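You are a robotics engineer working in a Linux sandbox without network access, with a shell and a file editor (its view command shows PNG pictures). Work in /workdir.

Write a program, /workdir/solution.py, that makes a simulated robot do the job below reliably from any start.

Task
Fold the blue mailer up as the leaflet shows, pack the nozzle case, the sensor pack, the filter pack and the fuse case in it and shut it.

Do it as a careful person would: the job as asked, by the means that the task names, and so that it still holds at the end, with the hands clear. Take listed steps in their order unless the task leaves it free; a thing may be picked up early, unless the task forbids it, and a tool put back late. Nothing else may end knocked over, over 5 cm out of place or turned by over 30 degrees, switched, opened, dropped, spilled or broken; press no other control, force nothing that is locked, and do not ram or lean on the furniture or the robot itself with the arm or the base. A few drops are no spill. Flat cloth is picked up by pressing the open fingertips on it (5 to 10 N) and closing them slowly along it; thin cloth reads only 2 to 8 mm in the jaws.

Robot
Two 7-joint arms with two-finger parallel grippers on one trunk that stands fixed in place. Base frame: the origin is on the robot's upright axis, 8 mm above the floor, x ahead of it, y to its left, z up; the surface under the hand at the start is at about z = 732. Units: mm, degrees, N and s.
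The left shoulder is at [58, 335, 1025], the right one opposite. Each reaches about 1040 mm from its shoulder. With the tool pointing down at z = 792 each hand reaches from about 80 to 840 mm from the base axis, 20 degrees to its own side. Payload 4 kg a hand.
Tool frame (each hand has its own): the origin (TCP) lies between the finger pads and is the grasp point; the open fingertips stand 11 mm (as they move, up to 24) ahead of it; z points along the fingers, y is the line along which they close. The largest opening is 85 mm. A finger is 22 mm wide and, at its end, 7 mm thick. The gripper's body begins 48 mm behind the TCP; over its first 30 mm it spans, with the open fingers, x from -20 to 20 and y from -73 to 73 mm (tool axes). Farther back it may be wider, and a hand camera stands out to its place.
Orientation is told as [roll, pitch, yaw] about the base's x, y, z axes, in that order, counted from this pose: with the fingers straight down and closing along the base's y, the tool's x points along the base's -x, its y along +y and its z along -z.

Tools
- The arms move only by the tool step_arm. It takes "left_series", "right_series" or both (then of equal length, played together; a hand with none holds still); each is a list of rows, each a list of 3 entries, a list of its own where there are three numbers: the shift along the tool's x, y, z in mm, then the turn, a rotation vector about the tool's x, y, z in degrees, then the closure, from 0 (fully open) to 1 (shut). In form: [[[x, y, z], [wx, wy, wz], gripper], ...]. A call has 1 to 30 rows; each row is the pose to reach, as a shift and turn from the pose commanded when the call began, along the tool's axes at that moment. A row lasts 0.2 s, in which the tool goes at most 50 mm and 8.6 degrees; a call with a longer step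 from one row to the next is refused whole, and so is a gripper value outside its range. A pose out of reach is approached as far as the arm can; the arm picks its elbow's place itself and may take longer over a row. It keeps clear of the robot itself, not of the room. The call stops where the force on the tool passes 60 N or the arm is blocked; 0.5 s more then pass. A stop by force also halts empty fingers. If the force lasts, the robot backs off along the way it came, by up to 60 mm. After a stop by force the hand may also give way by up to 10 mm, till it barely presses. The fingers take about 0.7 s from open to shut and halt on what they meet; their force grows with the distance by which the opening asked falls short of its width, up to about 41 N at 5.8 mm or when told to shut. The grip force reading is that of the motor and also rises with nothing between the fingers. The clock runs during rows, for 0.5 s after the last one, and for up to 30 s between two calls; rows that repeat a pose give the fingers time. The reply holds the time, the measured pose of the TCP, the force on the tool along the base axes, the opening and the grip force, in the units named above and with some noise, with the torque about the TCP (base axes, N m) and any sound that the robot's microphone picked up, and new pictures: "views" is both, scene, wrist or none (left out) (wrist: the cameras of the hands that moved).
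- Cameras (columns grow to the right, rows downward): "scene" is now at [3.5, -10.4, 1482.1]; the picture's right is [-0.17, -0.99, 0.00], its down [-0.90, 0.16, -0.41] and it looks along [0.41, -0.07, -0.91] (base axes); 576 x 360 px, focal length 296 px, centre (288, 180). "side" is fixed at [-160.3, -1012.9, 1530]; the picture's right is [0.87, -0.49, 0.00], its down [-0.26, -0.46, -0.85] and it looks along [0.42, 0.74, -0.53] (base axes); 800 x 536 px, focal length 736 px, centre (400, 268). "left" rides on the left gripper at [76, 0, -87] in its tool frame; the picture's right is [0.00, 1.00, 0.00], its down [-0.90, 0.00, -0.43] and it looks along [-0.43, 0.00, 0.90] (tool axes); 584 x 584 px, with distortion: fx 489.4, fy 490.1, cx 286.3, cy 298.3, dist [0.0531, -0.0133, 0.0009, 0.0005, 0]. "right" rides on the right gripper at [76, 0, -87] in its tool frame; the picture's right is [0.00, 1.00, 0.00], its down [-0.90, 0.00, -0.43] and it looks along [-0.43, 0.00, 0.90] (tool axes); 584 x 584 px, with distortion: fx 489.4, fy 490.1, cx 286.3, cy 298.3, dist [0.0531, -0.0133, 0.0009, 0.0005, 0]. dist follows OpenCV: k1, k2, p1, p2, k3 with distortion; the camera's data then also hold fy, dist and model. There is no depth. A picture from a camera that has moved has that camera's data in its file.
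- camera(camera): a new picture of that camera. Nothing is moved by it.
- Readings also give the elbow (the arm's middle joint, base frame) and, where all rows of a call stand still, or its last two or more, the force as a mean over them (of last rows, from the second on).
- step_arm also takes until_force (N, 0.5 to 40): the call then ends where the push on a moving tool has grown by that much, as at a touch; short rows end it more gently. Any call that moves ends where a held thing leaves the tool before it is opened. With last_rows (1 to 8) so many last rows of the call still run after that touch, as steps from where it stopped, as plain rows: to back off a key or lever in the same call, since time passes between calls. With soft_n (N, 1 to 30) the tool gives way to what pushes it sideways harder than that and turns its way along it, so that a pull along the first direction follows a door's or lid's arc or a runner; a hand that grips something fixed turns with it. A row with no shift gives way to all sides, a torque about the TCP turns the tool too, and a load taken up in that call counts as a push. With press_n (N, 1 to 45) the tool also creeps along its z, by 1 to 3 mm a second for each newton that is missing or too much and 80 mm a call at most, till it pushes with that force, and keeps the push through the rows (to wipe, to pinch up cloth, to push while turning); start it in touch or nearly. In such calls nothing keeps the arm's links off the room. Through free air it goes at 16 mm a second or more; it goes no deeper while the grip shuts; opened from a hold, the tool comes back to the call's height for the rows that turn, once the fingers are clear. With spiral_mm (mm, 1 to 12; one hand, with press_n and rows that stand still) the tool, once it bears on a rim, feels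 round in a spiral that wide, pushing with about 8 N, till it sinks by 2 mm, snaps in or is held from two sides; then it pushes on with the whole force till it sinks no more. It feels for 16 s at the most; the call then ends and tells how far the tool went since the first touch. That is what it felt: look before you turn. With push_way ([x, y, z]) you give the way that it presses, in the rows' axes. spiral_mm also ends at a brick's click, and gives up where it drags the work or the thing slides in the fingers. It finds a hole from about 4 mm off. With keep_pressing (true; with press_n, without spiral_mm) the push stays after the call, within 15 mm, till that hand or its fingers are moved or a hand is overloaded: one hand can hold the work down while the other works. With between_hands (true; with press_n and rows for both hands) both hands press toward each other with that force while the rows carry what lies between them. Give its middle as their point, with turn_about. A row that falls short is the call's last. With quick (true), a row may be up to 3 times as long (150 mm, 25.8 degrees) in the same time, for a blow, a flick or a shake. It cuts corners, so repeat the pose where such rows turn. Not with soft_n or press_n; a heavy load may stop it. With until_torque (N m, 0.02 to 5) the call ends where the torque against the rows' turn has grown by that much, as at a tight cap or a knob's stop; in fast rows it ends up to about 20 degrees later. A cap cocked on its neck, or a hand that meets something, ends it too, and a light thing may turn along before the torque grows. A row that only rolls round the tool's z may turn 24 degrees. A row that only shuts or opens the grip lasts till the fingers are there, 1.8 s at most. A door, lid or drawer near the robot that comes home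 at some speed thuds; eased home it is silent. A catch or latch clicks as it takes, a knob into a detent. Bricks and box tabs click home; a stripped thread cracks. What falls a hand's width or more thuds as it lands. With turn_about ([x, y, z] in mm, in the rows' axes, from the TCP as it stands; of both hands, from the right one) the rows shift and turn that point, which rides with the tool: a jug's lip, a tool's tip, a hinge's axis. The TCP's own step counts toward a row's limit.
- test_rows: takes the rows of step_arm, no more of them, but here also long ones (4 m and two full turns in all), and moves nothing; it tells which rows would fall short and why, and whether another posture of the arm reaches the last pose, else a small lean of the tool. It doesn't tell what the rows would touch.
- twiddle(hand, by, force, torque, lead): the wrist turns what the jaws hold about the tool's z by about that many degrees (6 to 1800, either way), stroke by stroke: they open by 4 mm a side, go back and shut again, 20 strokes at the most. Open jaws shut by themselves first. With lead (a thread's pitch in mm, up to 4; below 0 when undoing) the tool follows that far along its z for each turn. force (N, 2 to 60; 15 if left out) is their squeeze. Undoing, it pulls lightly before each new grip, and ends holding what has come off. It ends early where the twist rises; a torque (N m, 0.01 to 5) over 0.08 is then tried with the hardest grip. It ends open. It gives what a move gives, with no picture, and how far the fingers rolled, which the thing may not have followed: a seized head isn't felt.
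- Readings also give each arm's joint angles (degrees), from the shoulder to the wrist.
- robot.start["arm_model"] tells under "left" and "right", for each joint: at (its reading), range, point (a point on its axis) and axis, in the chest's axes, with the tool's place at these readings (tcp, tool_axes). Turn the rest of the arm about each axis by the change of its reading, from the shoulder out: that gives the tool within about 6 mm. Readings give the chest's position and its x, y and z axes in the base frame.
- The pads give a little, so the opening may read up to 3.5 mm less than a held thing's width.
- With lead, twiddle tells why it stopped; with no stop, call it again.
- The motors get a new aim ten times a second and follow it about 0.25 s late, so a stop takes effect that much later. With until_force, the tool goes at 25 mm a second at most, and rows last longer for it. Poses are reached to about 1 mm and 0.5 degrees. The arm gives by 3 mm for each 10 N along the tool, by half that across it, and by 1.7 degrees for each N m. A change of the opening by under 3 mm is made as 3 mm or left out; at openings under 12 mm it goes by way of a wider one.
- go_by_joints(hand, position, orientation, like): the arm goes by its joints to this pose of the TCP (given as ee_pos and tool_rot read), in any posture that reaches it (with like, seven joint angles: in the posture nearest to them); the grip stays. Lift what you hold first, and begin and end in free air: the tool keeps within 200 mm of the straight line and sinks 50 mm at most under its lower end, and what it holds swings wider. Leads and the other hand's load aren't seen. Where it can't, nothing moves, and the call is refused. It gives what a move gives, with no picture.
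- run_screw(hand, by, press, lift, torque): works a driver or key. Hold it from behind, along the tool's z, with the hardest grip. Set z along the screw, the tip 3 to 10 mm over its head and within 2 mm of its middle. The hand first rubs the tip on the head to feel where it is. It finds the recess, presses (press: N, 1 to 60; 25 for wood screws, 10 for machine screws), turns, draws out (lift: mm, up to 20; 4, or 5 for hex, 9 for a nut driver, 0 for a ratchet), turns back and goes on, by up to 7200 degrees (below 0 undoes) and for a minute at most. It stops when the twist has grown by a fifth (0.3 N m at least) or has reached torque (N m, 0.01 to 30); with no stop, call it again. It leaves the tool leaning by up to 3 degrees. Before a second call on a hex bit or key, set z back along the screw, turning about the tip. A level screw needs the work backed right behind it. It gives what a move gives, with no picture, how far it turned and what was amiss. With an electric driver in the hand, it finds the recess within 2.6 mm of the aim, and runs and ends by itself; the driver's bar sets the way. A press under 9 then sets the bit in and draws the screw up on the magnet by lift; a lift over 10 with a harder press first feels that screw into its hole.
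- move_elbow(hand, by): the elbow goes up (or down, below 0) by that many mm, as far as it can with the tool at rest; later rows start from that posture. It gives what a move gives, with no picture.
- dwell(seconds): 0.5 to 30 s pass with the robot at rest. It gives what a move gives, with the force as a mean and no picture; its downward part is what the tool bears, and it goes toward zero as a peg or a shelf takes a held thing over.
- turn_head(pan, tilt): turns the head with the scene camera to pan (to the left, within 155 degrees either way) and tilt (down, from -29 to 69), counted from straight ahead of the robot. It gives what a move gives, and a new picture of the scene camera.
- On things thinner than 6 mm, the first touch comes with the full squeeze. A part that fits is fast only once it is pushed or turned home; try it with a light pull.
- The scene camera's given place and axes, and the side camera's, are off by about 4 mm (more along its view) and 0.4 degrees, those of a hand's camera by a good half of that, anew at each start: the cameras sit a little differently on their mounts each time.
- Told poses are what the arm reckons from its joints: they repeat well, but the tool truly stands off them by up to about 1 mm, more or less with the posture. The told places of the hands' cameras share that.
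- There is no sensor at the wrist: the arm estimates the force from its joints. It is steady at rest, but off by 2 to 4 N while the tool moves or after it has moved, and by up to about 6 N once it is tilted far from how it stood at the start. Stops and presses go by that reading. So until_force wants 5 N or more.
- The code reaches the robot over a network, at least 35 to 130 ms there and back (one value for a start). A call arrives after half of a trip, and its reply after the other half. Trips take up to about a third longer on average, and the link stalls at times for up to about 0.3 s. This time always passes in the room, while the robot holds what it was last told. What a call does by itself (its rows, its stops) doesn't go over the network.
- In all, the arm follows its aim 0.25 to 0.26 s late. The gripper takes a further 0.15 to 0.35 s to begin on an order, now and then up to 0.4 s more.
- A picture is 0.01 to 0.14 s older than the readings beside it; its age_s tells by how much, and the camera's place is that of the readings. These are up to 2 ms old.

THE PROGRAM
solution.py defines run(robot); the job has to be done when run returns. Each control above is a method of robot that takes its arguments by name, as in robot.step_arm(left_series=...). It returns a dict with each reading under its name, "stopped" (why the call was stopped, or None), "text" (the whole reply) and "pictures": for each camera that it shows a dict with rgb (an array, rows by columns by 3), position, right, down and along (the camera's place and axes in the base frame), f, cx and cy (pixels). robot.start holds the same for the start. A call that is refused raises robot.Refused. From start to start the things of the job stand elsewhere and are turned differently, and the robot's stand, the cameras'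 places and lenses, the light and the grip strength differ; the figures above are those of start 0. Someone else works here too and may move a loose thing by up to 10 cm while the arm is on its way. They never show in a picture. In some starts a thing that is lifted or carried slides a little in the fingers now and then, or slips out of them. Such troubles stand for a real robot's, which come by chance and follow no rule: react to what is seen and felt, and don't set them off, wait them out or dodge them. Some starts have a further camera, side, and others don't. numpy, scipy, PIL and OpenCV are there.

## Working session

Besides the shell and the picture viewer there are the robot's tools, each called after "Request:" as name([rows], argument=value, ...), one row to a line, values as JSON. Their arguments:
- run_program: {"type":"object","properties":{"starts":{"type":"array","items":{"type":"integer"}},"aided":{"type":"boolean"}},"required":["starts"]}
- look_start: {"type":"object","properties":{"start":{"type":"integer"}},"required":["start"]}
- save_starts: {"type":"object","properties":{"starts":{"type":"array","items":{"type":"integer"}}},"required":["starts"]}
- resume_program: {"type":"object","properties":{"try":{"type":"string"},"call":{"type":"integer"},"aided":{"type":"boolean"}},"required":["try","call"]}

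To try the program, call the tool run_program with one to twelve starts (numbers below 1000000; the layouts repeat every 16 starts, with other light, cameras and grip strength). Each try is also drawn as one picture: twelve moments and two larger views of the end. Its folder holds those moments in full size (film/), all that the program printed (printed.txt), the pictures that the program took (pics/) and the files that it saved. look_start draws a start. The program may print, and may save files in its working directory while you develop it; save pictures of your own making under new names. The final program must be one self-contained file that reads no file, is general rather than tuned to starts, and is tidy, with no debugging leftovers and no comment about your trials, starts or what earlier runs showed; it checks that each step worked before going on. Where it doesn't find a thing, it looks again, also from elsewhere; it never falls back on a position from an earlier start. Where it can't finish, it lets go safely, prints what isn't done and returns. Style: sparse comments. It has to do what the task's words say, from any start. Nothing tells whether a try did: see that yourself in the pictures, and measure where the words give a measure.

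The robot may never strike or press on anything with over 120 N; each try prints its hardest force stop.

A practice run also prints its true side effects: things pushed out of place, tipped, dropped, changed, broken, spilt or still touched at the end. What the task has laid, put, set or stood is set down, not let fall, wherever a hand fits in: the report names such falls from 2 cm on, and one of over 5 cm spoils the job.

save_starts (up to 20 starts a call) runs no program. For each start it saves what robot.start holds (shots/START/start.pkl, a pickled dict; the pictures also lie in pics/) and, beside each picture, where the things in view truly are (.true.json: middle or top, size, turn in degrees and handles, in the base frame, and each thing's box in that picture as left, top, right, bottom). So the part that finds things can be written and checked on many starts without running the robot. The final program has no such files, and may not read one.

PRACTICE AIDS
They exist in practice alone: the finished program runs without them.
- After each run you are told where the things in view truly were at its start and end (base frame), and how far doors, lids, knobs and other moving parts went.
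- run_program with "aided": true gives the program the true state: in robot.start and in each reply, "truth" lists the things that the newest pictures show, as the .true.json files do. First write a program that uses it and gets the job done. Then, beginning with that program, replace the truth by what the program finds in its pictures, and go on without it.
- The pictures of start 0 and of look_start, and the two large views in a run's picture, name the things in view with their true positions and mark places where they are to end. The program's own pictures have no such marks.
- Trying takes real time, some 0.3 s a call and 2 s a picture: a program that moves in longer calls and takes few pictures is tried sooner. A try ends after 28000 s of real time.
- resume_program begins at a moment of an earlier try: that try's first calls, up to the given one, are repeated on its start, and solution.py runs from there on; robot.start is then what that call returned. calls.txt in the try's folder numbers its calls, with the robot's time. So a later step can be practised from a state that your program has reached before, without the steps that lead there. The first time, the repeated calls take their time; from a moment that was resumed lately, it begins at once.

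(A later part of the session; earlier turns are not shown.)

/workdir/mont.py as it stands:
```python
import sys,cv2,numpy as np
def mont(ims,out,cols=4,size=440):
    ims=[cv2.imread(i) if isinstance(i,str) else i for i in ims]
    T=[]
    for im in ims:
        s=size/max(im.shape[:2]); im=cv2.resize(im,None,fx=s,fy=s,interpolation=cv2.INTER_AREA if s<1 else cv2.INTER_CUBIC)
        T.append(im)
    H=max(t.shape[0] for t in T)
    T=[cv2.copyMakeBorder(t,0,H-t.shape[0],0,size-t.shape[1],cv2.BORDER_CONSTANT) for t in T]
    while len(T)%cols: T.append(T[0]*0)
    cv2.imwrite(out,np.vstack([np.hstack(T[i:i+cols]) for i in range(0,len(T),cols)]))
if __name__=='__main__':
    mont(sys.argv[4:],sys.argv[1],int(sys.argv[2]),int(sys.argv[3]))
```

```bash
cd /workdir && cat p4_job.py p9_run.py
```

```text
HOME_POSTURE = [-35, 20, -25, 100, 10, 62, 0]
ROUGH_TABLE_HEIGHT = 735.
NEAR_REACH, FAR_REACH = 272, 700
# Heights of the fingertips: on a pack, carrying it over other packs, over the walls, and clear of the lid.
GRIP_HEIGHT, LOW_LANE, HIGH_LANE, CRUISE = 6, 30, 78, 230
BESIDE, CLEAR_OF_LID = 200, 4
OVERLOOK = Pose([0, -20, 110], grip_axes(-90), 85)
BLANK_MIDDLE = 55
# Where a hand looks for packs: how far ahead and aside, the bearing of its camera and its lean.
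LOOKOUTS = ((540, 240, -90, -22), (400, 250, 90, 0), (560, 280, 90, 0), (540, 240, 90, -22), (460, 460, 90, 0))


class Bench(Arms):
    """The arms at work on the mailer: what is known of it, and moves in its frame."""

    def __init__(self, robot):
        super().__init__(robot)
        self.state = {**dict.fromkeys(PANELS, 0.), 'x': 0., 'y': 0., 'z': ROUGH_TABLE_HEIGHT, 'yaw': 0.}
        self.casts, self.views, self.packs, self.folds = {}, {}, {}, {}
        self.locked, self.packed = set(), set()
        self.backdrop, self.lid_gap = np.False_, np.inf
        self.top = self.taken = self.goal = self.facing = self.front_hand = None

    @property
    def frame(self):
        return mailer_frame(self.state)

    def believe(self, place):
        self.state.update(x=place.origin[0], y=place.origin[1], yaw=place.yaw)

    def at(self, hand):
        return self.frame.get(self.aim[hand])

    def move(self, hand, poses, speed=200):
        self.go({hand: [self.frame.put(pose) for pose in poses]}, speed)

    def obstacles(self, but=None):
        raised = [corners for corners in panel_corners(self.state) if corners[:, 2].max() > self.state['z'] + 8]
        return raised + [pack.corners() for name, pack in self.packs.items() if name != but]

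    def travel(self, hand, pose):
        """Goes straight to a pose, or over the top of the mailer where that is in the way."""
        now, obstacles = self.aim[hand], self.obstacles()
        if all(clearance(now.towards(pose, t, hand), obstacles) > 2 for t in np.linspace(0.05, 1, 20)):
            self.go({hand: [pose]})
        else:
            self.go({hand: [end.raised(self.state['z'] + CRUISE - end.tip[2]) for end in (now, pose)] + [pose]})

    def view(self, camera):
        picture = self.robot.camera(camera=camera)['pictures'][camera]
        cast = self.casts.setdefault(camera, colour_cast(camera, picture['rgb']))
        hands = {hand: self.measured(hand) for hand in HANDS}
        self.views[camera] = View(camera, picture, cast, hands, np.False_ if camera in HANDS else self.backdrop)
        return self.views[camera]

    def look(self, *searches):
        """Finds the mailer anew. Each search names creases that may have changed, with angles to try."""
        views = [self.view(camera) for camera in ('scene', *HANDS)]
        found = [fitted(views, self.state, searches)]
        # The erected box looks much the same from behind.
        yaws = self.state['yaw'] + (np.arange(-75, 76, 5) if len(self.locked) == 2 else np.arange(-180, 180, 5))
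        reshaped = [{**self.state, name: angle}
                    for choices in searches for name, angles in choices.items() for angle in angles[::4]]
        for limit, guesses in ((0.02, [self.state]), (0.1, reshaped)):
            if min(misfit(views[0], state) for state in found) > limit:
                found += [fitted(views, best_place(views[0], guess, yaws), searches) for guess in guesses]
        self.state = max(found, key=lambda state: support(views, state) + 200 * (state is found[0]))

    def look_again(self):
        before = self.frame
        self.look()
        if np.abs(rectangle(self.frame, 200, 110) - rectangle(before, 200, 110)).max() > 8:
            raise Setback('the mailer has moved')

    def approach(self, hand, pose):
        """Comes to a pose above the work and makes sure that the mailer still lies there."""
        self.move(hand, [pose])
        if misfit(self.view('scene'), self.state) > 0.04:
            self.look_again()

    def packs_in(self, view, wanted=()):
        def possible(point):
            in_reach = min(stretch(hand, point) for hand in HANDS) < FAR_REACH + 150
            return ROOM.read(self.top & ~self.taken, point) and in_reach and not view.on_hand(point + 16 * Z)

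        return find_packs(view, self.state, possible, wanted)

    def inspect(self, *searches):
        """Looks the mailer and the table over with both hands out of the way."""
        self.stand_by()
        self.look(*searches)
        scene = self.views['scene']
        if misfit(scene, self.state) > 0.15:
            raise Setback('the mailer does not look as expected')
        for name, pack in self.packs_in(scene).items():
            known = self.packs.setdefault(name, pack)
            gone = sampled(scene.table, scene.project(known.at(0, 0, 16), self.state)[None, None])[0, 0]
            if gone and np.linalg.norm(pack.origin - known.origin) < 130:
                self.packs[name] = pack

    def go_home(self, hand):
        self.last = self.robot.go_by_joints(hand=hand, position=[400, -470 * SIDE[hand], 990], orientation=[0, 0, 180],
                                            like=HOME_POSTURE)
        self.aim[hand] = self.measured(hand, self.aim[hand].w)

    def station(self, hand):
        """Above the mailer on the hand's own side, with its camera looking at it."""
        side = SIDE[hand]
        middle = vec(np.clip(self.state['x'] - 10, 370, 560), np.clip(self.frame.at(0, BLANK_MIDDLE, 0)[1], -130, 130),
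                     self.state['z'])
        return Pose(middle + vec(0, -160 * side, CRUISE), grip_axes(-80 * side, 0, -8 * side), 85)

    def stand_by(self):
        """Takes the hands to their stations, and rights an arm whose wrist or elbow has swung over."""
        self.go({hand: [self.station(hand)] for hand in HANDS})
        for hand in HANDS:
            if np.abs(np.subtract(self.last[hand + '_joint angles'], HOME_POSTURE)[:6]).max() > 70:
                self.go({hand: [self.aim[hand].moved(vec(0, -250 * SIDE[hand], 20))]})
                self.go_home(hand)
                self.go({hand: [self.station(hand)]})
            self.settle(hand)

    def holds(self, hand):
        return self.last[hand + '_grip_width'] > self.aim[hand].w + 1.4

    def lower_pack(self, hand):
        aim = self.aim[hand]
        rows = [self.row(hand, aim.raised(z)) for z in np.linspace(0, self.state['z'] + GRIP_HEIGHT - aim.tip[2], 10)]
        self.last = self.robot.step_arm(**{hand + '_series': rows}, until_force=8)
        self.aim[hand], self.carrier = self.measured(hand, aim.w), None

    def withdraw(self):
        """Lets go of whatever the hands hold or press, and draws them up."""
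        if self.carrier:
            self.lower_pack(self.carrier)
        for hand in sorted(HANDS, key=lambda hand: -self.aim[hand].tip[2]):
            width = min(self.measured(hand).w + 16, 85) if self.holds(hand) else self.aim[hand].w
            for _ in range(3):
                free = self.measured(hand).opened(width)
                rise = np.clip(self.state['z'] + CRUISE - free.tip[2], 0, 110)
                with suppress(Setback, self.robot.Refused):
                    self.go({hand: [free] * 4 + [free.moved((Z - free.R[:, 2]) * rise / 2)]}, 80)
                    break

    def feel(self, hand, pose):
        """Lets the fingertips down on the surface at pose, and tells how high they then stand."""
        self.move(hand, [pose.raised(6)])
        for depth in (4, 7, 10):
            self.move(hand, [pose.raised(-depth)], 25)
            height = self.frame.local(self.measured(hand, pose.w).tip)[2]
            if height > pose.tip[2] - depth + 1.8:
                return height
        raise Setback('the fingers feel no surface')

    def press(self, poses, force):
        """Presses the fingertips of one or both hands down; the poses are those of the first touch."""
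        self.go({hand: [self.frame.put(pose.raised(5))] for hand, pose in poses.items()})
        free = {hand: self.load(hand) for hand in poses}
        depth = dict.fromkeys(poses, 0.4 * force)
        for _ in range(4):
            self.go({hand: [self.frame.put(pose.raised(-depth[hand]))] for hand, pose in poses.items()}, 30)
            missing = {hand: force + free[hand] - self.load(hand) for hand in poses}
            if max(missing.values()) < 4:
                return
            depth = {hand: depth[hand] + min(6, 0.4 * missing[hand]) for hand in poses}
        raise Setback('the fingers find nothing to press on')

    def hold(self, hand, pose, force=38, aside=0):
        self.approach(hand, pose.moved(vec(aside, 0, 80)))
        self.press({hand: pose}, force)
        self.look_again()


class Handling(Bench):
    """Finds, grips and carries the packs."""

    def sight(self, camera, name):
        seen = self.packs_in(self.view(camera), [name])
        self.packs.update(seen)
        return name in seen

    def hand_for(self, name):
        return 'left' if self.packs[name].origin[1] > 0 else 'right'

    def search(self, name, first='left'):
        """Looks for a pack round the mailer, in it and over both ends of the table."""
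        self.stand_by()
        self.look()
        for hand in (first, OTHER[first]):
            side, station = SIDE[hand], self.station(hand)
            outward = [Pose([x, -y * side, self.state['z'] + 270], grip_axes(bearing * side, lean), 85)
                       for x, y, bearing, lean in LOOKOUTS]
            inside = [self.frame.put(OVERLOOK)] if len(self.locked) == 2 else []
            for pose in [station] + inside + outward:
                self.travel(hand, pose)
                if self.sight(hand, name):
                    return self.travel(hand, station)
            self.travel(hand, station)
        if not self.sight('scene', name):
            raise Setback(f'the {name} is nowhere to be seen')

    def relocate(self, name, hand, near):
        self.travel(hand, near.raised(self.state['z'] + CRUISE - near.tip[2]).opened(85))
        if not self.sight(hand, name):
            self.search(name, hand)

    def grasp(self, name):
        """Open jaws round a pack, if they fit then as it is to be packed, and its width between them."""
        pack, hand, obstacles = self.packs[name], self.hand_for(name), self.obstacles(but=name)
        side, leaflet = SIDE[hand], np.minimum(ROOM.distances(self.taken), 50)
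        away = pack.origin[:2] - SHOULDER * (1, -side)
        reach = np.linalg.norm(away)
        lean = np.interp(reach, [NEAR_REACH - 135, NEAR_REACH, FAR_REACH, FAR_REACH + 135], [-27, 0, 0, 30])
        # The wrist cannot turn its camera through the bearing of its own shoulder.
        shoulder = np.degrees(np.arctan2(away[1] * side, -away[0])) % 360
        for lengthwise, gap in itertools.product((SPOTS[name][1], not SPOTS[name][1]), (16, 7)):
            turns = wrapped(-side * pack.yaw + 90 * lengthwise + 45, 180) - 45 + vec(0, -180, 180)
            width = pack.size[1 - lengthwise]
            poses = [Pose(pack.at(0, 0, GRIP_HEIGHT - CARD / 2), grip_axes(-side * b), min(width + gap, 85))
                     for b in turns if max(shoulder - 340, -205) < b < min(shoulder - 25, 140)]
            for pose in sorted(poses, key=lambda pose: -ROOM.read(leaflet, pose.tip + 80 * pose.R[:, 0])):
                pose = pose.turned(pose.tip, vec(away[1], -away[0], 0) / reach, lean)
                if min(clearance(pose.raised(z), obstacles) for z in (0, 50, 100)) > 2.5:
                    return pose, width
        return None

    def pull_clear(self, name):
        """Draws a hemmed-in pack away from its neighbours with a fingertip, but not towards the table's edge."""
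        pack, hand, obstacles = self.packs[name], self.hand_for(name), self.obstacles(but=name)
        away = (pack.origin - edge_points(obstacles)) * (1, 1, 0)
        away = (away / (np.linalg.norm(away, axis=1, keepdims=True) + 5) ** 5).sum(0)
        to_edge = ROOM.distances(~self.top)
        to_edge = np.minimum(to_edge, min(ROOM.read(to_edge, pack.origin) + 8, 60))
        away = max((40 * turn(Z, angle) @ away / np.linalg.norm(away) for angle in range(0, 360, 10)),
                   key=lambda way: way @ away / np.linalg.norm(away) + 5 * ROOM.read(to_edge, pack.origin + way))
        bearings = (90, 0, -90) if abs(pack.origin[1]) > 200 else (180, 90, 0, -90)
        touches = [Pose(pack.at(0, 0, pack.size[2]) + away / 8, grip_axes(b * SIDE[hand]), 0) for b in bearings]
        touch = max(touches, key=lambda pose: min(clearance(pose.raised(z), obstacles) for z in (0, 80)))
        self.relocate(name, hand, touch)
        if np.linalg.norm(self.packs[name].origin - pack.origin) > 6 or not clearance(touch, obstacles):
            return
        self.go({hand: [touch.raised(80), touch.raised(8)]}, 80)
        self.press({hand: self.frame.get(touch)}, 10)
        self.go({hand: [self.aim[hand].moved(away)]}, 30)
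        self.go({hand: [self.aim[hand].raised(90)]})
        self.packs[name] = Pack(pack.origin + 0.8 * away, pack.yaw, pack.size)
        self.go({hand: [self.aim[hand].opened(85)] * 4})
        self.look()
        self.sight(hand, name)

    def pick(self, name):
        """Comes down on a pack in stages, looking again at each, and grips it."""
        height, hand = 100, self.hand_for(name)
        for _ in range(10):
            if hand != self.hand_for(name):
                self.travel(hand, self.station(hand))
            before, hand, grasp = self.packs[name], self.hand_for(name), self.grasp(name)
            if grasp is None:
                self.pull_clear(name)
                height = 100
                continue
            wide, width = grasp
            if not height:
                break
            self.travel(hand, wide.raised(height).opened(85) if height == 100 else wide.raised(height))
            if not self.sight(hand, name):
                self.relocate(name, hand, wide)
            moved = np.linalg.norm(self.packs[name].origin - before.origin)
            height = 100 if moved > 25 else 0 if height < 100 and moved < 6 else 35
        else:
            raise Setback(f'the fingers cannot get at the {name}')
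        self.travel(hand, wide.raised(25))
        self.go({hand: [wide.raised(25)] * 2 + [wide]}, 80)
        self.go({hand: [wide.opened(width - 3)] * 4})
        if not self.holds(hand) or abs(self.measured(hand).w - width) > 3:
            raise Setback(f'the fingers have missed the {name}')
        self.packed.discard(name)
        self.carrier = hand
        return hand, self.aim[hand]

    def carry(self, name, poses, speed=150):
        hand, pack = self.carrier, self.packs[name]
        try:
            self.go({hand: poses}, speed)
        finally:
            self.packs[name] = Pack([*self.aim[hand].tip[:2], self.state['z']], pack.yaw, pack.size)
            if not self.holds(hand):
                self.carrier = None
        if not self.carrier:
            raise Setback(f'the {name} has slipped out of the fingers')
< truncated lines 293-307 >
..., now.R, now.w)
            return [max(low, now, key=lambda pose: pose.tip[2]), above] + self.lane(hand, x)[::-1]
        beside = low.moved(Y * (self.state['y'] - BESIDE * SIDE[hand] - now.tip[1]))
        return [low.raised(HIGH_LANE - LOW_LANE), beside.raised(HIGH_LANE - LOW_LANE), beside]


class Setup(Handling):
    """Finds everything, makes room and brings the mailer to where both hands can fold it."""

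    def survey(self):
        self.backdrop = np.False_
        for hand in HANDS:
            self.go_home(hand)
        for pan, tilt in ((0, 58), (25, 58), (-25, 58), (0, 45)):
            self.robot.turn_head(pan=pan, tilt=tilt)
            view = self.view('scene')
            rough = best_place(view, self.state, range(0, 360, 6))
            self.state = refined([view], rough, {'x': 20, 'y': 20, 'z': 12, 'yaw': 6})
            if misfit(view, self.state) < 0.06:
                break
        else:
            raise Setback('the flat mailer is not in sight')
        mailer = ndimage.binary_dilation(filled(view.card.shape, view.outlines(self.state)), iterations=5)
        self.backdrop = ndimage.binary_dilation(view.card & ~mailer, iterations=3)
        self.calibrate(view)
        self.top, self.taken = table_map(view, self.state)
        self.packs = self.packs_in(view)
        self.inspect()
        for name in PACKS:
            if name not in self.packs:
                self.search(name)
        self.plan_places()

    def calibrate(self, scene):
        """Learns how the cameras sit from views of the blank, and the table's height by touch."""
        views, middle = [scene], np.clip(self.frame.at(0, BLANK_MIDDLE, 0), (400, -110, 0), (530, 110, 2000))
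        for bearing, offset in ((-170, (-110, 120, 230)), (0, (60, 120, 230)), (90, (0, 140, 270))):
            self.go({hand: [Pose(middle + offset * vec(1, -side, 1), grip_axes(-bearing * side), 85)]
                     for hand, side in SIDE.items()})
            self.wait(0.5)
            views += [self.view(hand) for hand in HANDS]
        mounts = {(view.camera, i): (4 if i < 3 else 0.4) * (0.55 if view.camera in HANDS else 1)
                  for view in views for i in range(6)}
        loose, unfixed = {**mounts, 'x': 20, 'y': 20, 'yaw': 5}, dict.fromkeys(mounts, 0.)
        state = refined(views, {**self.state, **unfixed}, {**loose, 'z': 12})
        if max(misfit(view, state) for view in views) > 0.04:
            raise Setback('the views of the blank disagree')
        self.state, heights = state, []
        for hand, pose in self.drag_poses(0).items():
            self.approach(hand, pose.raised(40))
            heights.append(self.feel(hand, pose) - CARD)
            self.approach(hand, pose.raised(40))
        self.state = refined(views, {**state, **unfixed, 'z': state['z'] + max(heights)}, loose)

    def plan_places(self):
        """Where the mailer is to lie: sideways on for its long walls, then with its lid to the back."""
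        x, y = ROOM.grid[..., 0], ROOM.grid[..., 1]
        edge = x[self.top & (np.abs(y) < 10)].min()
        leaflet = x[self.taken & (np.abs(y) < 330) & (x > edge + 250)].min(initial=2000)
        yaw = 0 if abs(wrapped(self.state['yaw'])) < 90 else 180
        self.goal = Frame([max(min(460, leaflet - 255), edge + 125), -BLANK_MIDDLE * cosd(yaw), self.state['z']], yaw)
        self.facing = Frame([max(min(445, leaflet - 240), edge + 90), 0, self.state['z']], -90)
        self.front_hand = 'left' if yaw else 'right'

    def at_goal(self, place):
        shift = self.goal.origin - place.origin
        return -14 < shift[0] < 32 and abs(shift[1]) < 35 and abs(wrapped(self.goal.yaw - place.yaw)) < 8

    def stroke(self, place, lost=0):
        """The blank's places along the next drag, away from the leaflet first; lost is the fingers' slip."""
        now, goal = (Frame(frame.at(0, BLANK_MIDDLE, 0), frame.yaw) for frame in (place, self.goal))
        if goal.origin[0] < now.origin[0] - 20:
            goal = Frame([goal.origin[0], *now.origin[1:]], now.yaw)
        elif abs(wrapped(goal.yaw - now.yaw)) > 50:
            goal = now.towards(goal, 0.5)
        length = np.linalg.norm(rectangle(goal, 130, 130) - rectangle(now, 130, 130), axis=1).mean()
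        middles = [now.towards(goal, t) for t in np.linspace(0, 1 + lost / length + lost / 100, 9)]
        return [Frame(middle.at(0, -BLANK_MIDDLE, 0), middle.yaw) for middle in middles]

    def drag_poses(self, angle):
        middle = Frame(self.frame.at(0, BLANK_MIDDLE, 0), angle)
        return {hand: self.frame.get(middle.put(Pose([0, -92 * side, CARD], grip_axes(-70 * side), 85)))
                for hand, side in SIDE.items()}

    def drag_blank(self):
        places = self.stroke(self.frame, 10)
        poses = self.drag_poses((places[0].yaw - places[-1].yaw) / 2)
        self.go({hand: [self.frame.put(pose.raised(40))] for hand, pose in poses.items()})
        self.approach('left', poses['left'].raised(40))
        self.press(poses, 15)
        self.go({hand: [place.put(self.at(hand)) for place in places[1:]] for hand in HANDS}, 30)
        self.go({hand: [self.aim[hand].raised(40)] for hand in HANDS}, 100)
        self.believe(self.stroke(self.frame)[-1])

    def lead_mailer(self):
        """Takes the mailer by its front wall and slides it to its place."""
        hand, start = self.front_hand, self.frame
        grip = Pose([0, -56.5, 28], grip_axes(90 - 90 * SIDE[hand]), 0)
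        self.approach(hand, grip.opened(34).raised(70))
        self.move(hand, [grip.opened(w) for w in (34, 24, 18, 14, 10, 6, 0, 0, 0)], 100)
        if not self.holds(hand):
            raise Setback('the fingers have missed the front wall')
        self.go({hand: [start.towards(self.goal, t).put(grip.raised(0.5)) for t in np.linspace(0.1, 1, 10)]}, 80)
        self.believe(self.goal)
        self.move(hand, [grip.opened(34)] * 4 + [grip.opened(34).raised(80)], 100)

    def work_area(self):
        """The part of the table that the mailer and the hands folding it have yet to sweep over."""
        places = [self.frame]
        while not self.at_goal(places[-1]):
            places += self.stroke(places[-1])
        places += [places[-1].towards(self.facing, t) for t in np.linspace(0, 1, 9)]
        flat = {**dict.fromkeys(PANELS, 0.), 'z': 0}
        return ROOM.cover([corners for place in places for corners in panel_corners(
            {**flat, 'x': place.origin[0], 'y': place.origin[1], 'yaw': place.yaw})])

    def set_aside(self, name, grip):
        """Sets the held pack down on the nearest free spot that is easy to reach."""
        hand, others = self.carrier, [self.packs[other].corners() for other in self.packs.keys() - {name}]
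        margins = [ROOM.distances(self.work_area()) - 85, ROOM.distances(ROOM.cover(others)) - 75,
                   3 * (ROOM.distances(~self.top) - 60), ROOM.distances(self.taken) - 130,
                   170 - np.abs(stretch(hand, ROOM.grid) - 470), 230 - np.abs(ROOM.grid[..., 1] + 300 * SIDE[hand])]
        cost = np.linalg.norm(ROOM.grid - grip.tip[:2], axis=2) - 30 * np.minimum(margins, 0).sum(0)
        spot, bearing = ROOM.grid.reshape(-1, 2)[cost.argmin()], grip.angles(hand)[2]
        R = turn(Z, np.clip(bearing, -105, 105) - bearing) @ grip.R
        down = Pose([*spot, self.state['z'] + GRIP_HEIGHT + 1], R, grip.w)
        self.carry(name, self.way_out(hand) + [down.raised(LOW_LANE - GRIP_HEIGHT), down], 100)
        self.carrier, free = None, down.opened(min(down.w + 18, 85))
        self.go({hand: [free] * 4 + [free.raised(25), down.raised(110).opened(85)]})
        self.sight(hand, name)

    def make_room(self):
        """Sets aside one pack that is in the way; false if there is none."""
        room = ROOM.distances(self.work_area())
        for name in sorted(self.packs.keys() - self.packed, key=lambda name: -abs(self.packs[name].origin[1])):
            if min(ROOM.read(room, corner) for corner in self.packs[name].corners()) < 32:
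                hand, grip = self.pick(name)
                self.set_aside(name, grip)
                self.travel(hand, self.station(hand))
                return True
        return False

    def arrange(self):
        """Brings the mailer to its place with room round it, unless its lid already overhangs the front wall."""
        for _ in range(15):
            if len(self.locked) == 2 and (self.at_goal(self.frame) or self.state['lid'] > -5):
                return
            if not self.make_room():
                if self.at_goal(self.frame):
                    return
                if self.state['front'] > 62:
                    self.lead_mailer()
                else:
                    self.drag_blank()
            self.inspect()
        raise Setback('the mailer does not come to its place')


class Walls(Setup):
    """Raises the long walls. The card springs back, so each crease is folded well past its angle."""

    def pry(self, hand, crease, length, squeeze, top):
        """Bears on the edge of a flat panel and lifts it by friction, till a finger fits under it."""
        def edge(inset, z):
            reach = np.sqrt(length ** 2 - z ** 2) - inset
            return crease.finger(crease.point * (1, 1, 0) + reach * crease.out + Z * z * (1 - inset / length), 90)

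        self.move(hand, [edge(-7, 0).raised(70)])
        floor = self.feel(hand, edge(-7, 0))
        rises = [z for z in (-1.5, -1.5, -1, 0, 1, 2, 3.5, 6, 9, 14, 20, 27, 35, 45, 60, 80) if z < top] + [top] * 7
        way = [edge(0, -1.5), edge(squeeze / 2, -1.5)] + [edge(squeeze, z) for z in rises]
        self.move(hand, [pose.raised(floor) for pose in way], 100)
        self.move(hand, [edge(0, top * 0.7), edge(-10, 0).raised(top / 2), edge(-10, 3)], 150)

    def next_fold(self, name, first, wanted):
        """How far to fold a crease, from how far it sprang back the last time."""
        if name in self.folds and self.state[name] > wanted - 30:
            self.folds[name] = min(self.folds[name] + (wanted - self.state[name]) / 0.65, 170)
        else:
            self.folds[name] = first
        return self.folds[name]

    def raise_front(self):
        hand, rest = self.front_hand, self.state['front']
        x = -35 * SIDE[hand]
        crease, fold = Crease([x, -56.5, 1.3], -Y), self.next_fold('front', 149, 85)

        def push(angle):
            slope = np.interp(angle, [15, 45, 70, 120], [90, 65, 62, 72])
            if angle > 62:
                return crease.finger(crease.face(angle, 45), slope)
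            edge = crease.face(angle, np.interp(angle, [15, 45], [54, 57]))
            return crease.finger(edge - 13.5 * crease.along(slope), slope)

        self.hold(OTHER[hand], Pose([x, 25, 7.5], grip_axes(90, 0, 25), 85))
        if rest < 15:
            self.pry(hand, crease, 57, 10, 35)
        else:
            self.move(hand, [push(15).moved(vec(0, -12, 70))])
        self.move(hand, [push(15).moved(-9 * Y)] + [push(a) for a in (15, 15, 17, *np.arange(20, fold, 5), fold)], 80)
        self.wait(5)
        self.move(hand, [push(a) for a in np.arange(fold - 10, 64, -15)] + [push(65).moved(vec(0, -30, 70))], 150)
        self.move(OTHER[hand], [self.at(OTHER[hand]).raised(90)])

    def front_is_up(self):
        self.inspect({'front': range(0, 110, 4)})
        return self.state['front'] > 78

    def raise_back(self):
        """The lid meets the holding hand on the way, which sets it back out of the way of later steps."""
        hand, rest = OTHER[self.front_hand], self.state['back']
        crease, fold = Crease([0, 56.5, 1.3], Y), self.next_fold('back', 158, 83)

        def wedge(angle):
            slope = np.interp(angle, [6, 20, 45], [80, 50, 45])
            return crease.finger(crease.face(angle, np.interp(angle, [6, 40, 75], [215, 213, 208]))
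                                 - np.interp(angle, [6, 20], [14, 20]) * crease.along(slope), slope)

        def push(angle):
            return crease.finger(crease.face(angle, 52), 45)

        self.hold(OTHER[hand], Pose([0, -9, 7], grip_axes(-90, 0, -22), 85))
        if rest < 40:
            if rest < 8:
                self.pry(hand, crease, 217, 6, 105)
            else:
                self.move(hand, [wedge(6).moved(vec(0, 20, 150)), wedge(6).moved(20 * Y)])
            self.move(hand, [wedge(a) for a in range(6, 79, 4)], 150)
        else:
            self.move(hand, [push(40).moved(vec(0, 200, 130)), push(40).moved(vec(0, 90, 10)), push(40)])
        self.move(hand, [push(78)], 100)
        self.move(hand, [push(a) for a in (*np.arange(80, fold, 5), fold)], 80)
        self.wait(5)
        self.move(hand, [push(a) for a in np.arange(fold - 20, 64, -15)]
                  + [push(65).moved(vec(0, 70, 30)), push(65).moved(vec(0, 170, 130))], 150)
        self.move(OTHER[hand], [self.at(OTHER[hand]).raised(100)])

    def back_is_up(self):
        self.inspect({'back': range(0, 100, 6), 'lid': range(-42, 13, 6)}, *({ear: range(-54, 1, 6)} for ear in EARS))
        if self.state['back'] > 75:
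            self.goal = self.facing
        return self.goal.yaw == self.facing.yaw


class Job(Packing):
    def steps(self):
        """Each step: what it is for, its moves, and the check that tells whether they worked."""
        def each(text, act, check, things):
            return [(text.format(thing), partial(act, thing), partial(check, thing)) for thing in things]

        return [('find the mailer and the packs', self.survey, lambda: self.goal is not None),
                ('raise the front wall', self.raise_front, self.front_is_up),
                ('raise the back wall', self.raise_back, self.back_is_up),
                *each('turn the {} ears in', self.fold_ears, self.ears_are_in, HANDS),
                *each('lock the {} side', self.fold_side, self.side_is_locked, HANDS),
                *each('bend the {} wing', self.bend_wing, self.wing_is_bent, HANDS),
                ('bend the flap', self.bend_flap, self.flap_is_bent),
                *each('pack the {}', self.pack, self.is_packed, PACKS),
                ('shut the lid', self.shut, self.is_shut)]

    def guarded(self, action):
        try:
            return action()
        except (Setback, self.robot.Refused, ValueError, cv2.error) as trouble:
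            print('Setback:', trouble)
            self.withdraw()
            return False

    def attempt(self, act, check):
        def arranged_act():
            if self.goal:
                self.arrange()
            act()

        for _ in range(8):
            self.guarded(arranged_act)
            if self.guarded(check):
                return True
        return False


def run(robot):
    job = Job(robot)
    steps = job.steps()
    for i, (_, act, check) in enumerate(steps):
        if not job.attempt(act, check):
            job.withdraw()
            print('Not done:', ', '.join(what for what, _, _ in steps[i:]))
            return
    print('The mailer is folded, packed and shut.')
```

```bash
cd /workdir && sed -n 225,330p runs/123_start294/calls.txt | cut -c1-220; ls runs/123_start294; ls runs/123_start294/pics | grep png | tr '\n' ' '
```

```text
225 345.8 s step_arm
226 349.4 s dwell
227 352.3 s step_arm
228 353.4 s step_arm
229 355.4 s step_arm
230 355.5 s camera
231 355.5 s camera
232 355.6 s camera
233 362.6 s step_arm
234 365.4 s step_arm
235 365.4 s camera
236 368.3 s step_arm
237 369.9 s step_arm
238 369.9 s camera
239 370.0 s camera
240 370.1 s camera
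241 371.8 s step_arm
242 373.5 s step_arm
243 374.4 s step_arm
244 379.4 s step_arm
245 380.9 s step_arm
246 383.8 s step_arm
247 385.2 s step_arm
248 386.8 s step_arm
249 388.9 s step_arm
250 392.1 s step_arm
251 393.8 s step_arm
252 395.7 s step_arm
253 397.4 s step_arm
254 400.0 s dwell
255 402.1 s step_arm
256 404.1 s step_arm
257 405.8 s step_arm
258 408.7 s step_arm
259 409.5 s step_arm
260 410.6 s step_arm
261 411.4 s step_arm
262 412.1 s step_arm
263 412.9 s step_arm
264 415.6 s step_arm
265 418.4 s step_arm
266 425.5 s step_arm
267 427.1 s step_arm
268 427.1 s camera
269 427.2 s camera
270 427.3 s camera
271 434.7 s step_arm
272 436.4 s step_arm
273 436.4 s camera
274 439.3 s step_arm
275 440.4 s step_arm
276 440.5 s camera
277 440.6 s camera
278 440.6 s camera
279 442.4 s step_arm
280 443.4 s step_arm
281 444.3 s step_arm
282 449.3 s step_arm
283 450.8 s step_arm
284 453.0 s step_arm
285 454.3 s step_arm
286 455.9 s step_arm
287 458.0 s step_arm
288 461.2 s step_arm
289 462.9 s step_arm
290 464.1 s step_arm
291 465.8 s step_arm
292 468.4 s dwell
293 470.5 s step_arm
294 473.4 s step_arm
295 474.2 s step_arm
296 475.4 s step_arm
297 476.1 s step_arm
298 478.7 s dwell
299 479.8 s step_arm
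300 482.4 s step_arm
301 489.6 s step_arm
302 491.2 s step_arm
303 491.2 s camera
304 491.3 s camera
305 491.4 s camera
306 498.5 s step_arm
307 500.0 s step_arm
308 500.1 s camera
309 502.2 s step_arm
310 503.4 s step_arm
311 503.4 s camera
312 503.5 s camera
313 503.6 s camera
314 505.4 s step_arm
315 506.3 s step_arm
316 507.3 s step_arm
317 512.2 s step_arm
318 513.8 s step_arm
319 515.9 s step_arm
320 517.3 s step_arm
321 518.8 s step_arm
322 521.1 s step_arm
323 524.3 s step_arm
324 526.8 s step_arm
325 527.9 s step_arm
326 529.7 s step_arm
327 532.2 s dwell
328 534.4 s step_arm
329 536.3 s step_arm
330 538.1 s step_arm
calls.txt
film
film.png
pics
printed.txt
solution.py
000_left.png 000_right.png 000_scene.png 000_side.png 005_scene.png 006_scene.png 010_left.png 011_right.png 015_left.png 016_right.png 020_left.png 021_right.png 023_scene.png 027_scene.png 029_scene.png 033_scene.png 035_scene.png 036_left.png 037_right.png 040_left.png 042_left.png 049_left.png 053_scene.png 054_left.png 055_right.png 058_left.png 060_left.png 068_left.png 072_scene.png 073_left.png 074_right.png 077_scene.png 086_scene.png 087_left.png 088_right.png 091_scene.png 100_scene.png 101_left.png 102_right.png 105_scene.png 114_scene.png 115_left.png 116_right.png 119_scene.png 128_scene.png 129_left.png 130_right.png 132_scene.png 136_scene.png 137_left.png 138_right.png 152_scene.png 153_left.png 154_right.png 156_scene.png 160_scene.png 161_left.png 162_right.png 176_scene.png 177_left.png 178_right.png 180_scene.png 184_scene.png 185_left.png 186_right.png 201_scene.png 202_left.png 203_right.png 205_scene.png 210_scene.png 211_left.png 212_right.png 214_scene.png 218_scene.png 219_left.png 220_right.png 233_scene.png 234_left.png 235_right.png 237_scene.png 241_scene.png 242_left.png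 243_right.png 255_scene.png 256_left.png 257_right.png 260_scene.png 263_scene.png 264_left.png 265_right.png 295_scene.png 296_left.png 297_right.png 300_scene.png 303_scene.png 304_left.png 305_right.png 332_scene.png 333_left.png 334_right.png 337_scene.png 340_scene.png 341_left.png 342_right.png 371_scene.png 372_left.png 373_right.png 376_scene.png 379_scene.png 380_left.png 381_right.png 409_scene.png 410_left.png 411_right.png 414_scene.png 417_scene.png 418_left.png 419_right.png 443_scene.png 444_left.png 445_right.png 448_scene.png 451_scene.png 452_left.png 453_right.png 480_scene.png 481_left.png 482_right.png 485_scene.png 488_scene.png 489_left.png 490_right.png 514_scene.png 515_left.png 516_right.png 518_scene.png 523_scene.png 524_left.png 525_right.png 528_scene.png 531_scene.png 532_left.png 533_right.png 560_scene.png 561_left.png 562_right.png 565_scene.png 568_scene.png 569_left.png 570_right.png 594_scene.png 595_left.png 596_right.png 599_scene.png 602_scene.png 603_left.png 604_right.png 631_scene.png 632_left.png 633_right.png 
```

```bash
cd /workdir && P=runs/123_start294/pics; python3 mont.py v/m1.png 4 450 $P/256_left.png $P/257_right.png $P/264_left.png $P/265_right.png $P/296_left.png $P/297_right.png $P/304_left.png $P/305_right.png $P/333_left.png $P/334_right.png $P/372_left.png $P/373_right.png; cat b.sh; cat keep/exp_from.py; cat l5.sh
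```

```text
#!/bin/bash
# usage: b.sh [stop] [resume checkpoint]
cd /workdir; echo "{\"stop\": ${1:-99}, \"resume\": \"$2\", \"shift\": ${3:-0}}" > cfg.json
cat p[1-9]*.py dev.py > solution.py; python3 -m py_compile solution.py
for h in HANDS: s.aim[h]=s.measured(h,85)
st=s.steps(); k=CFG['shift']
if k==9: s.state['flap']=50
ok=s.guarded(st[k][2]); print('check',ok)
for i in range(k+bool(ok),min(CFG['stop'],len(st))):
    log('== STEP',i)
    if not s.attempt(st[i][1],st[i][2]): print('FAILED',st[i][0]); break
#!/bin/bash
# usage: l5.sh run from count
grep -v "joints\|LOOK\|stand_by\|withdraw" runs/$1*/log.txt | sed -E 's/ [A-Za-z]+=-?[0-9]+//g' | cut -c1-120 | tail -n +${2:-1} | head -${3:-50}
```

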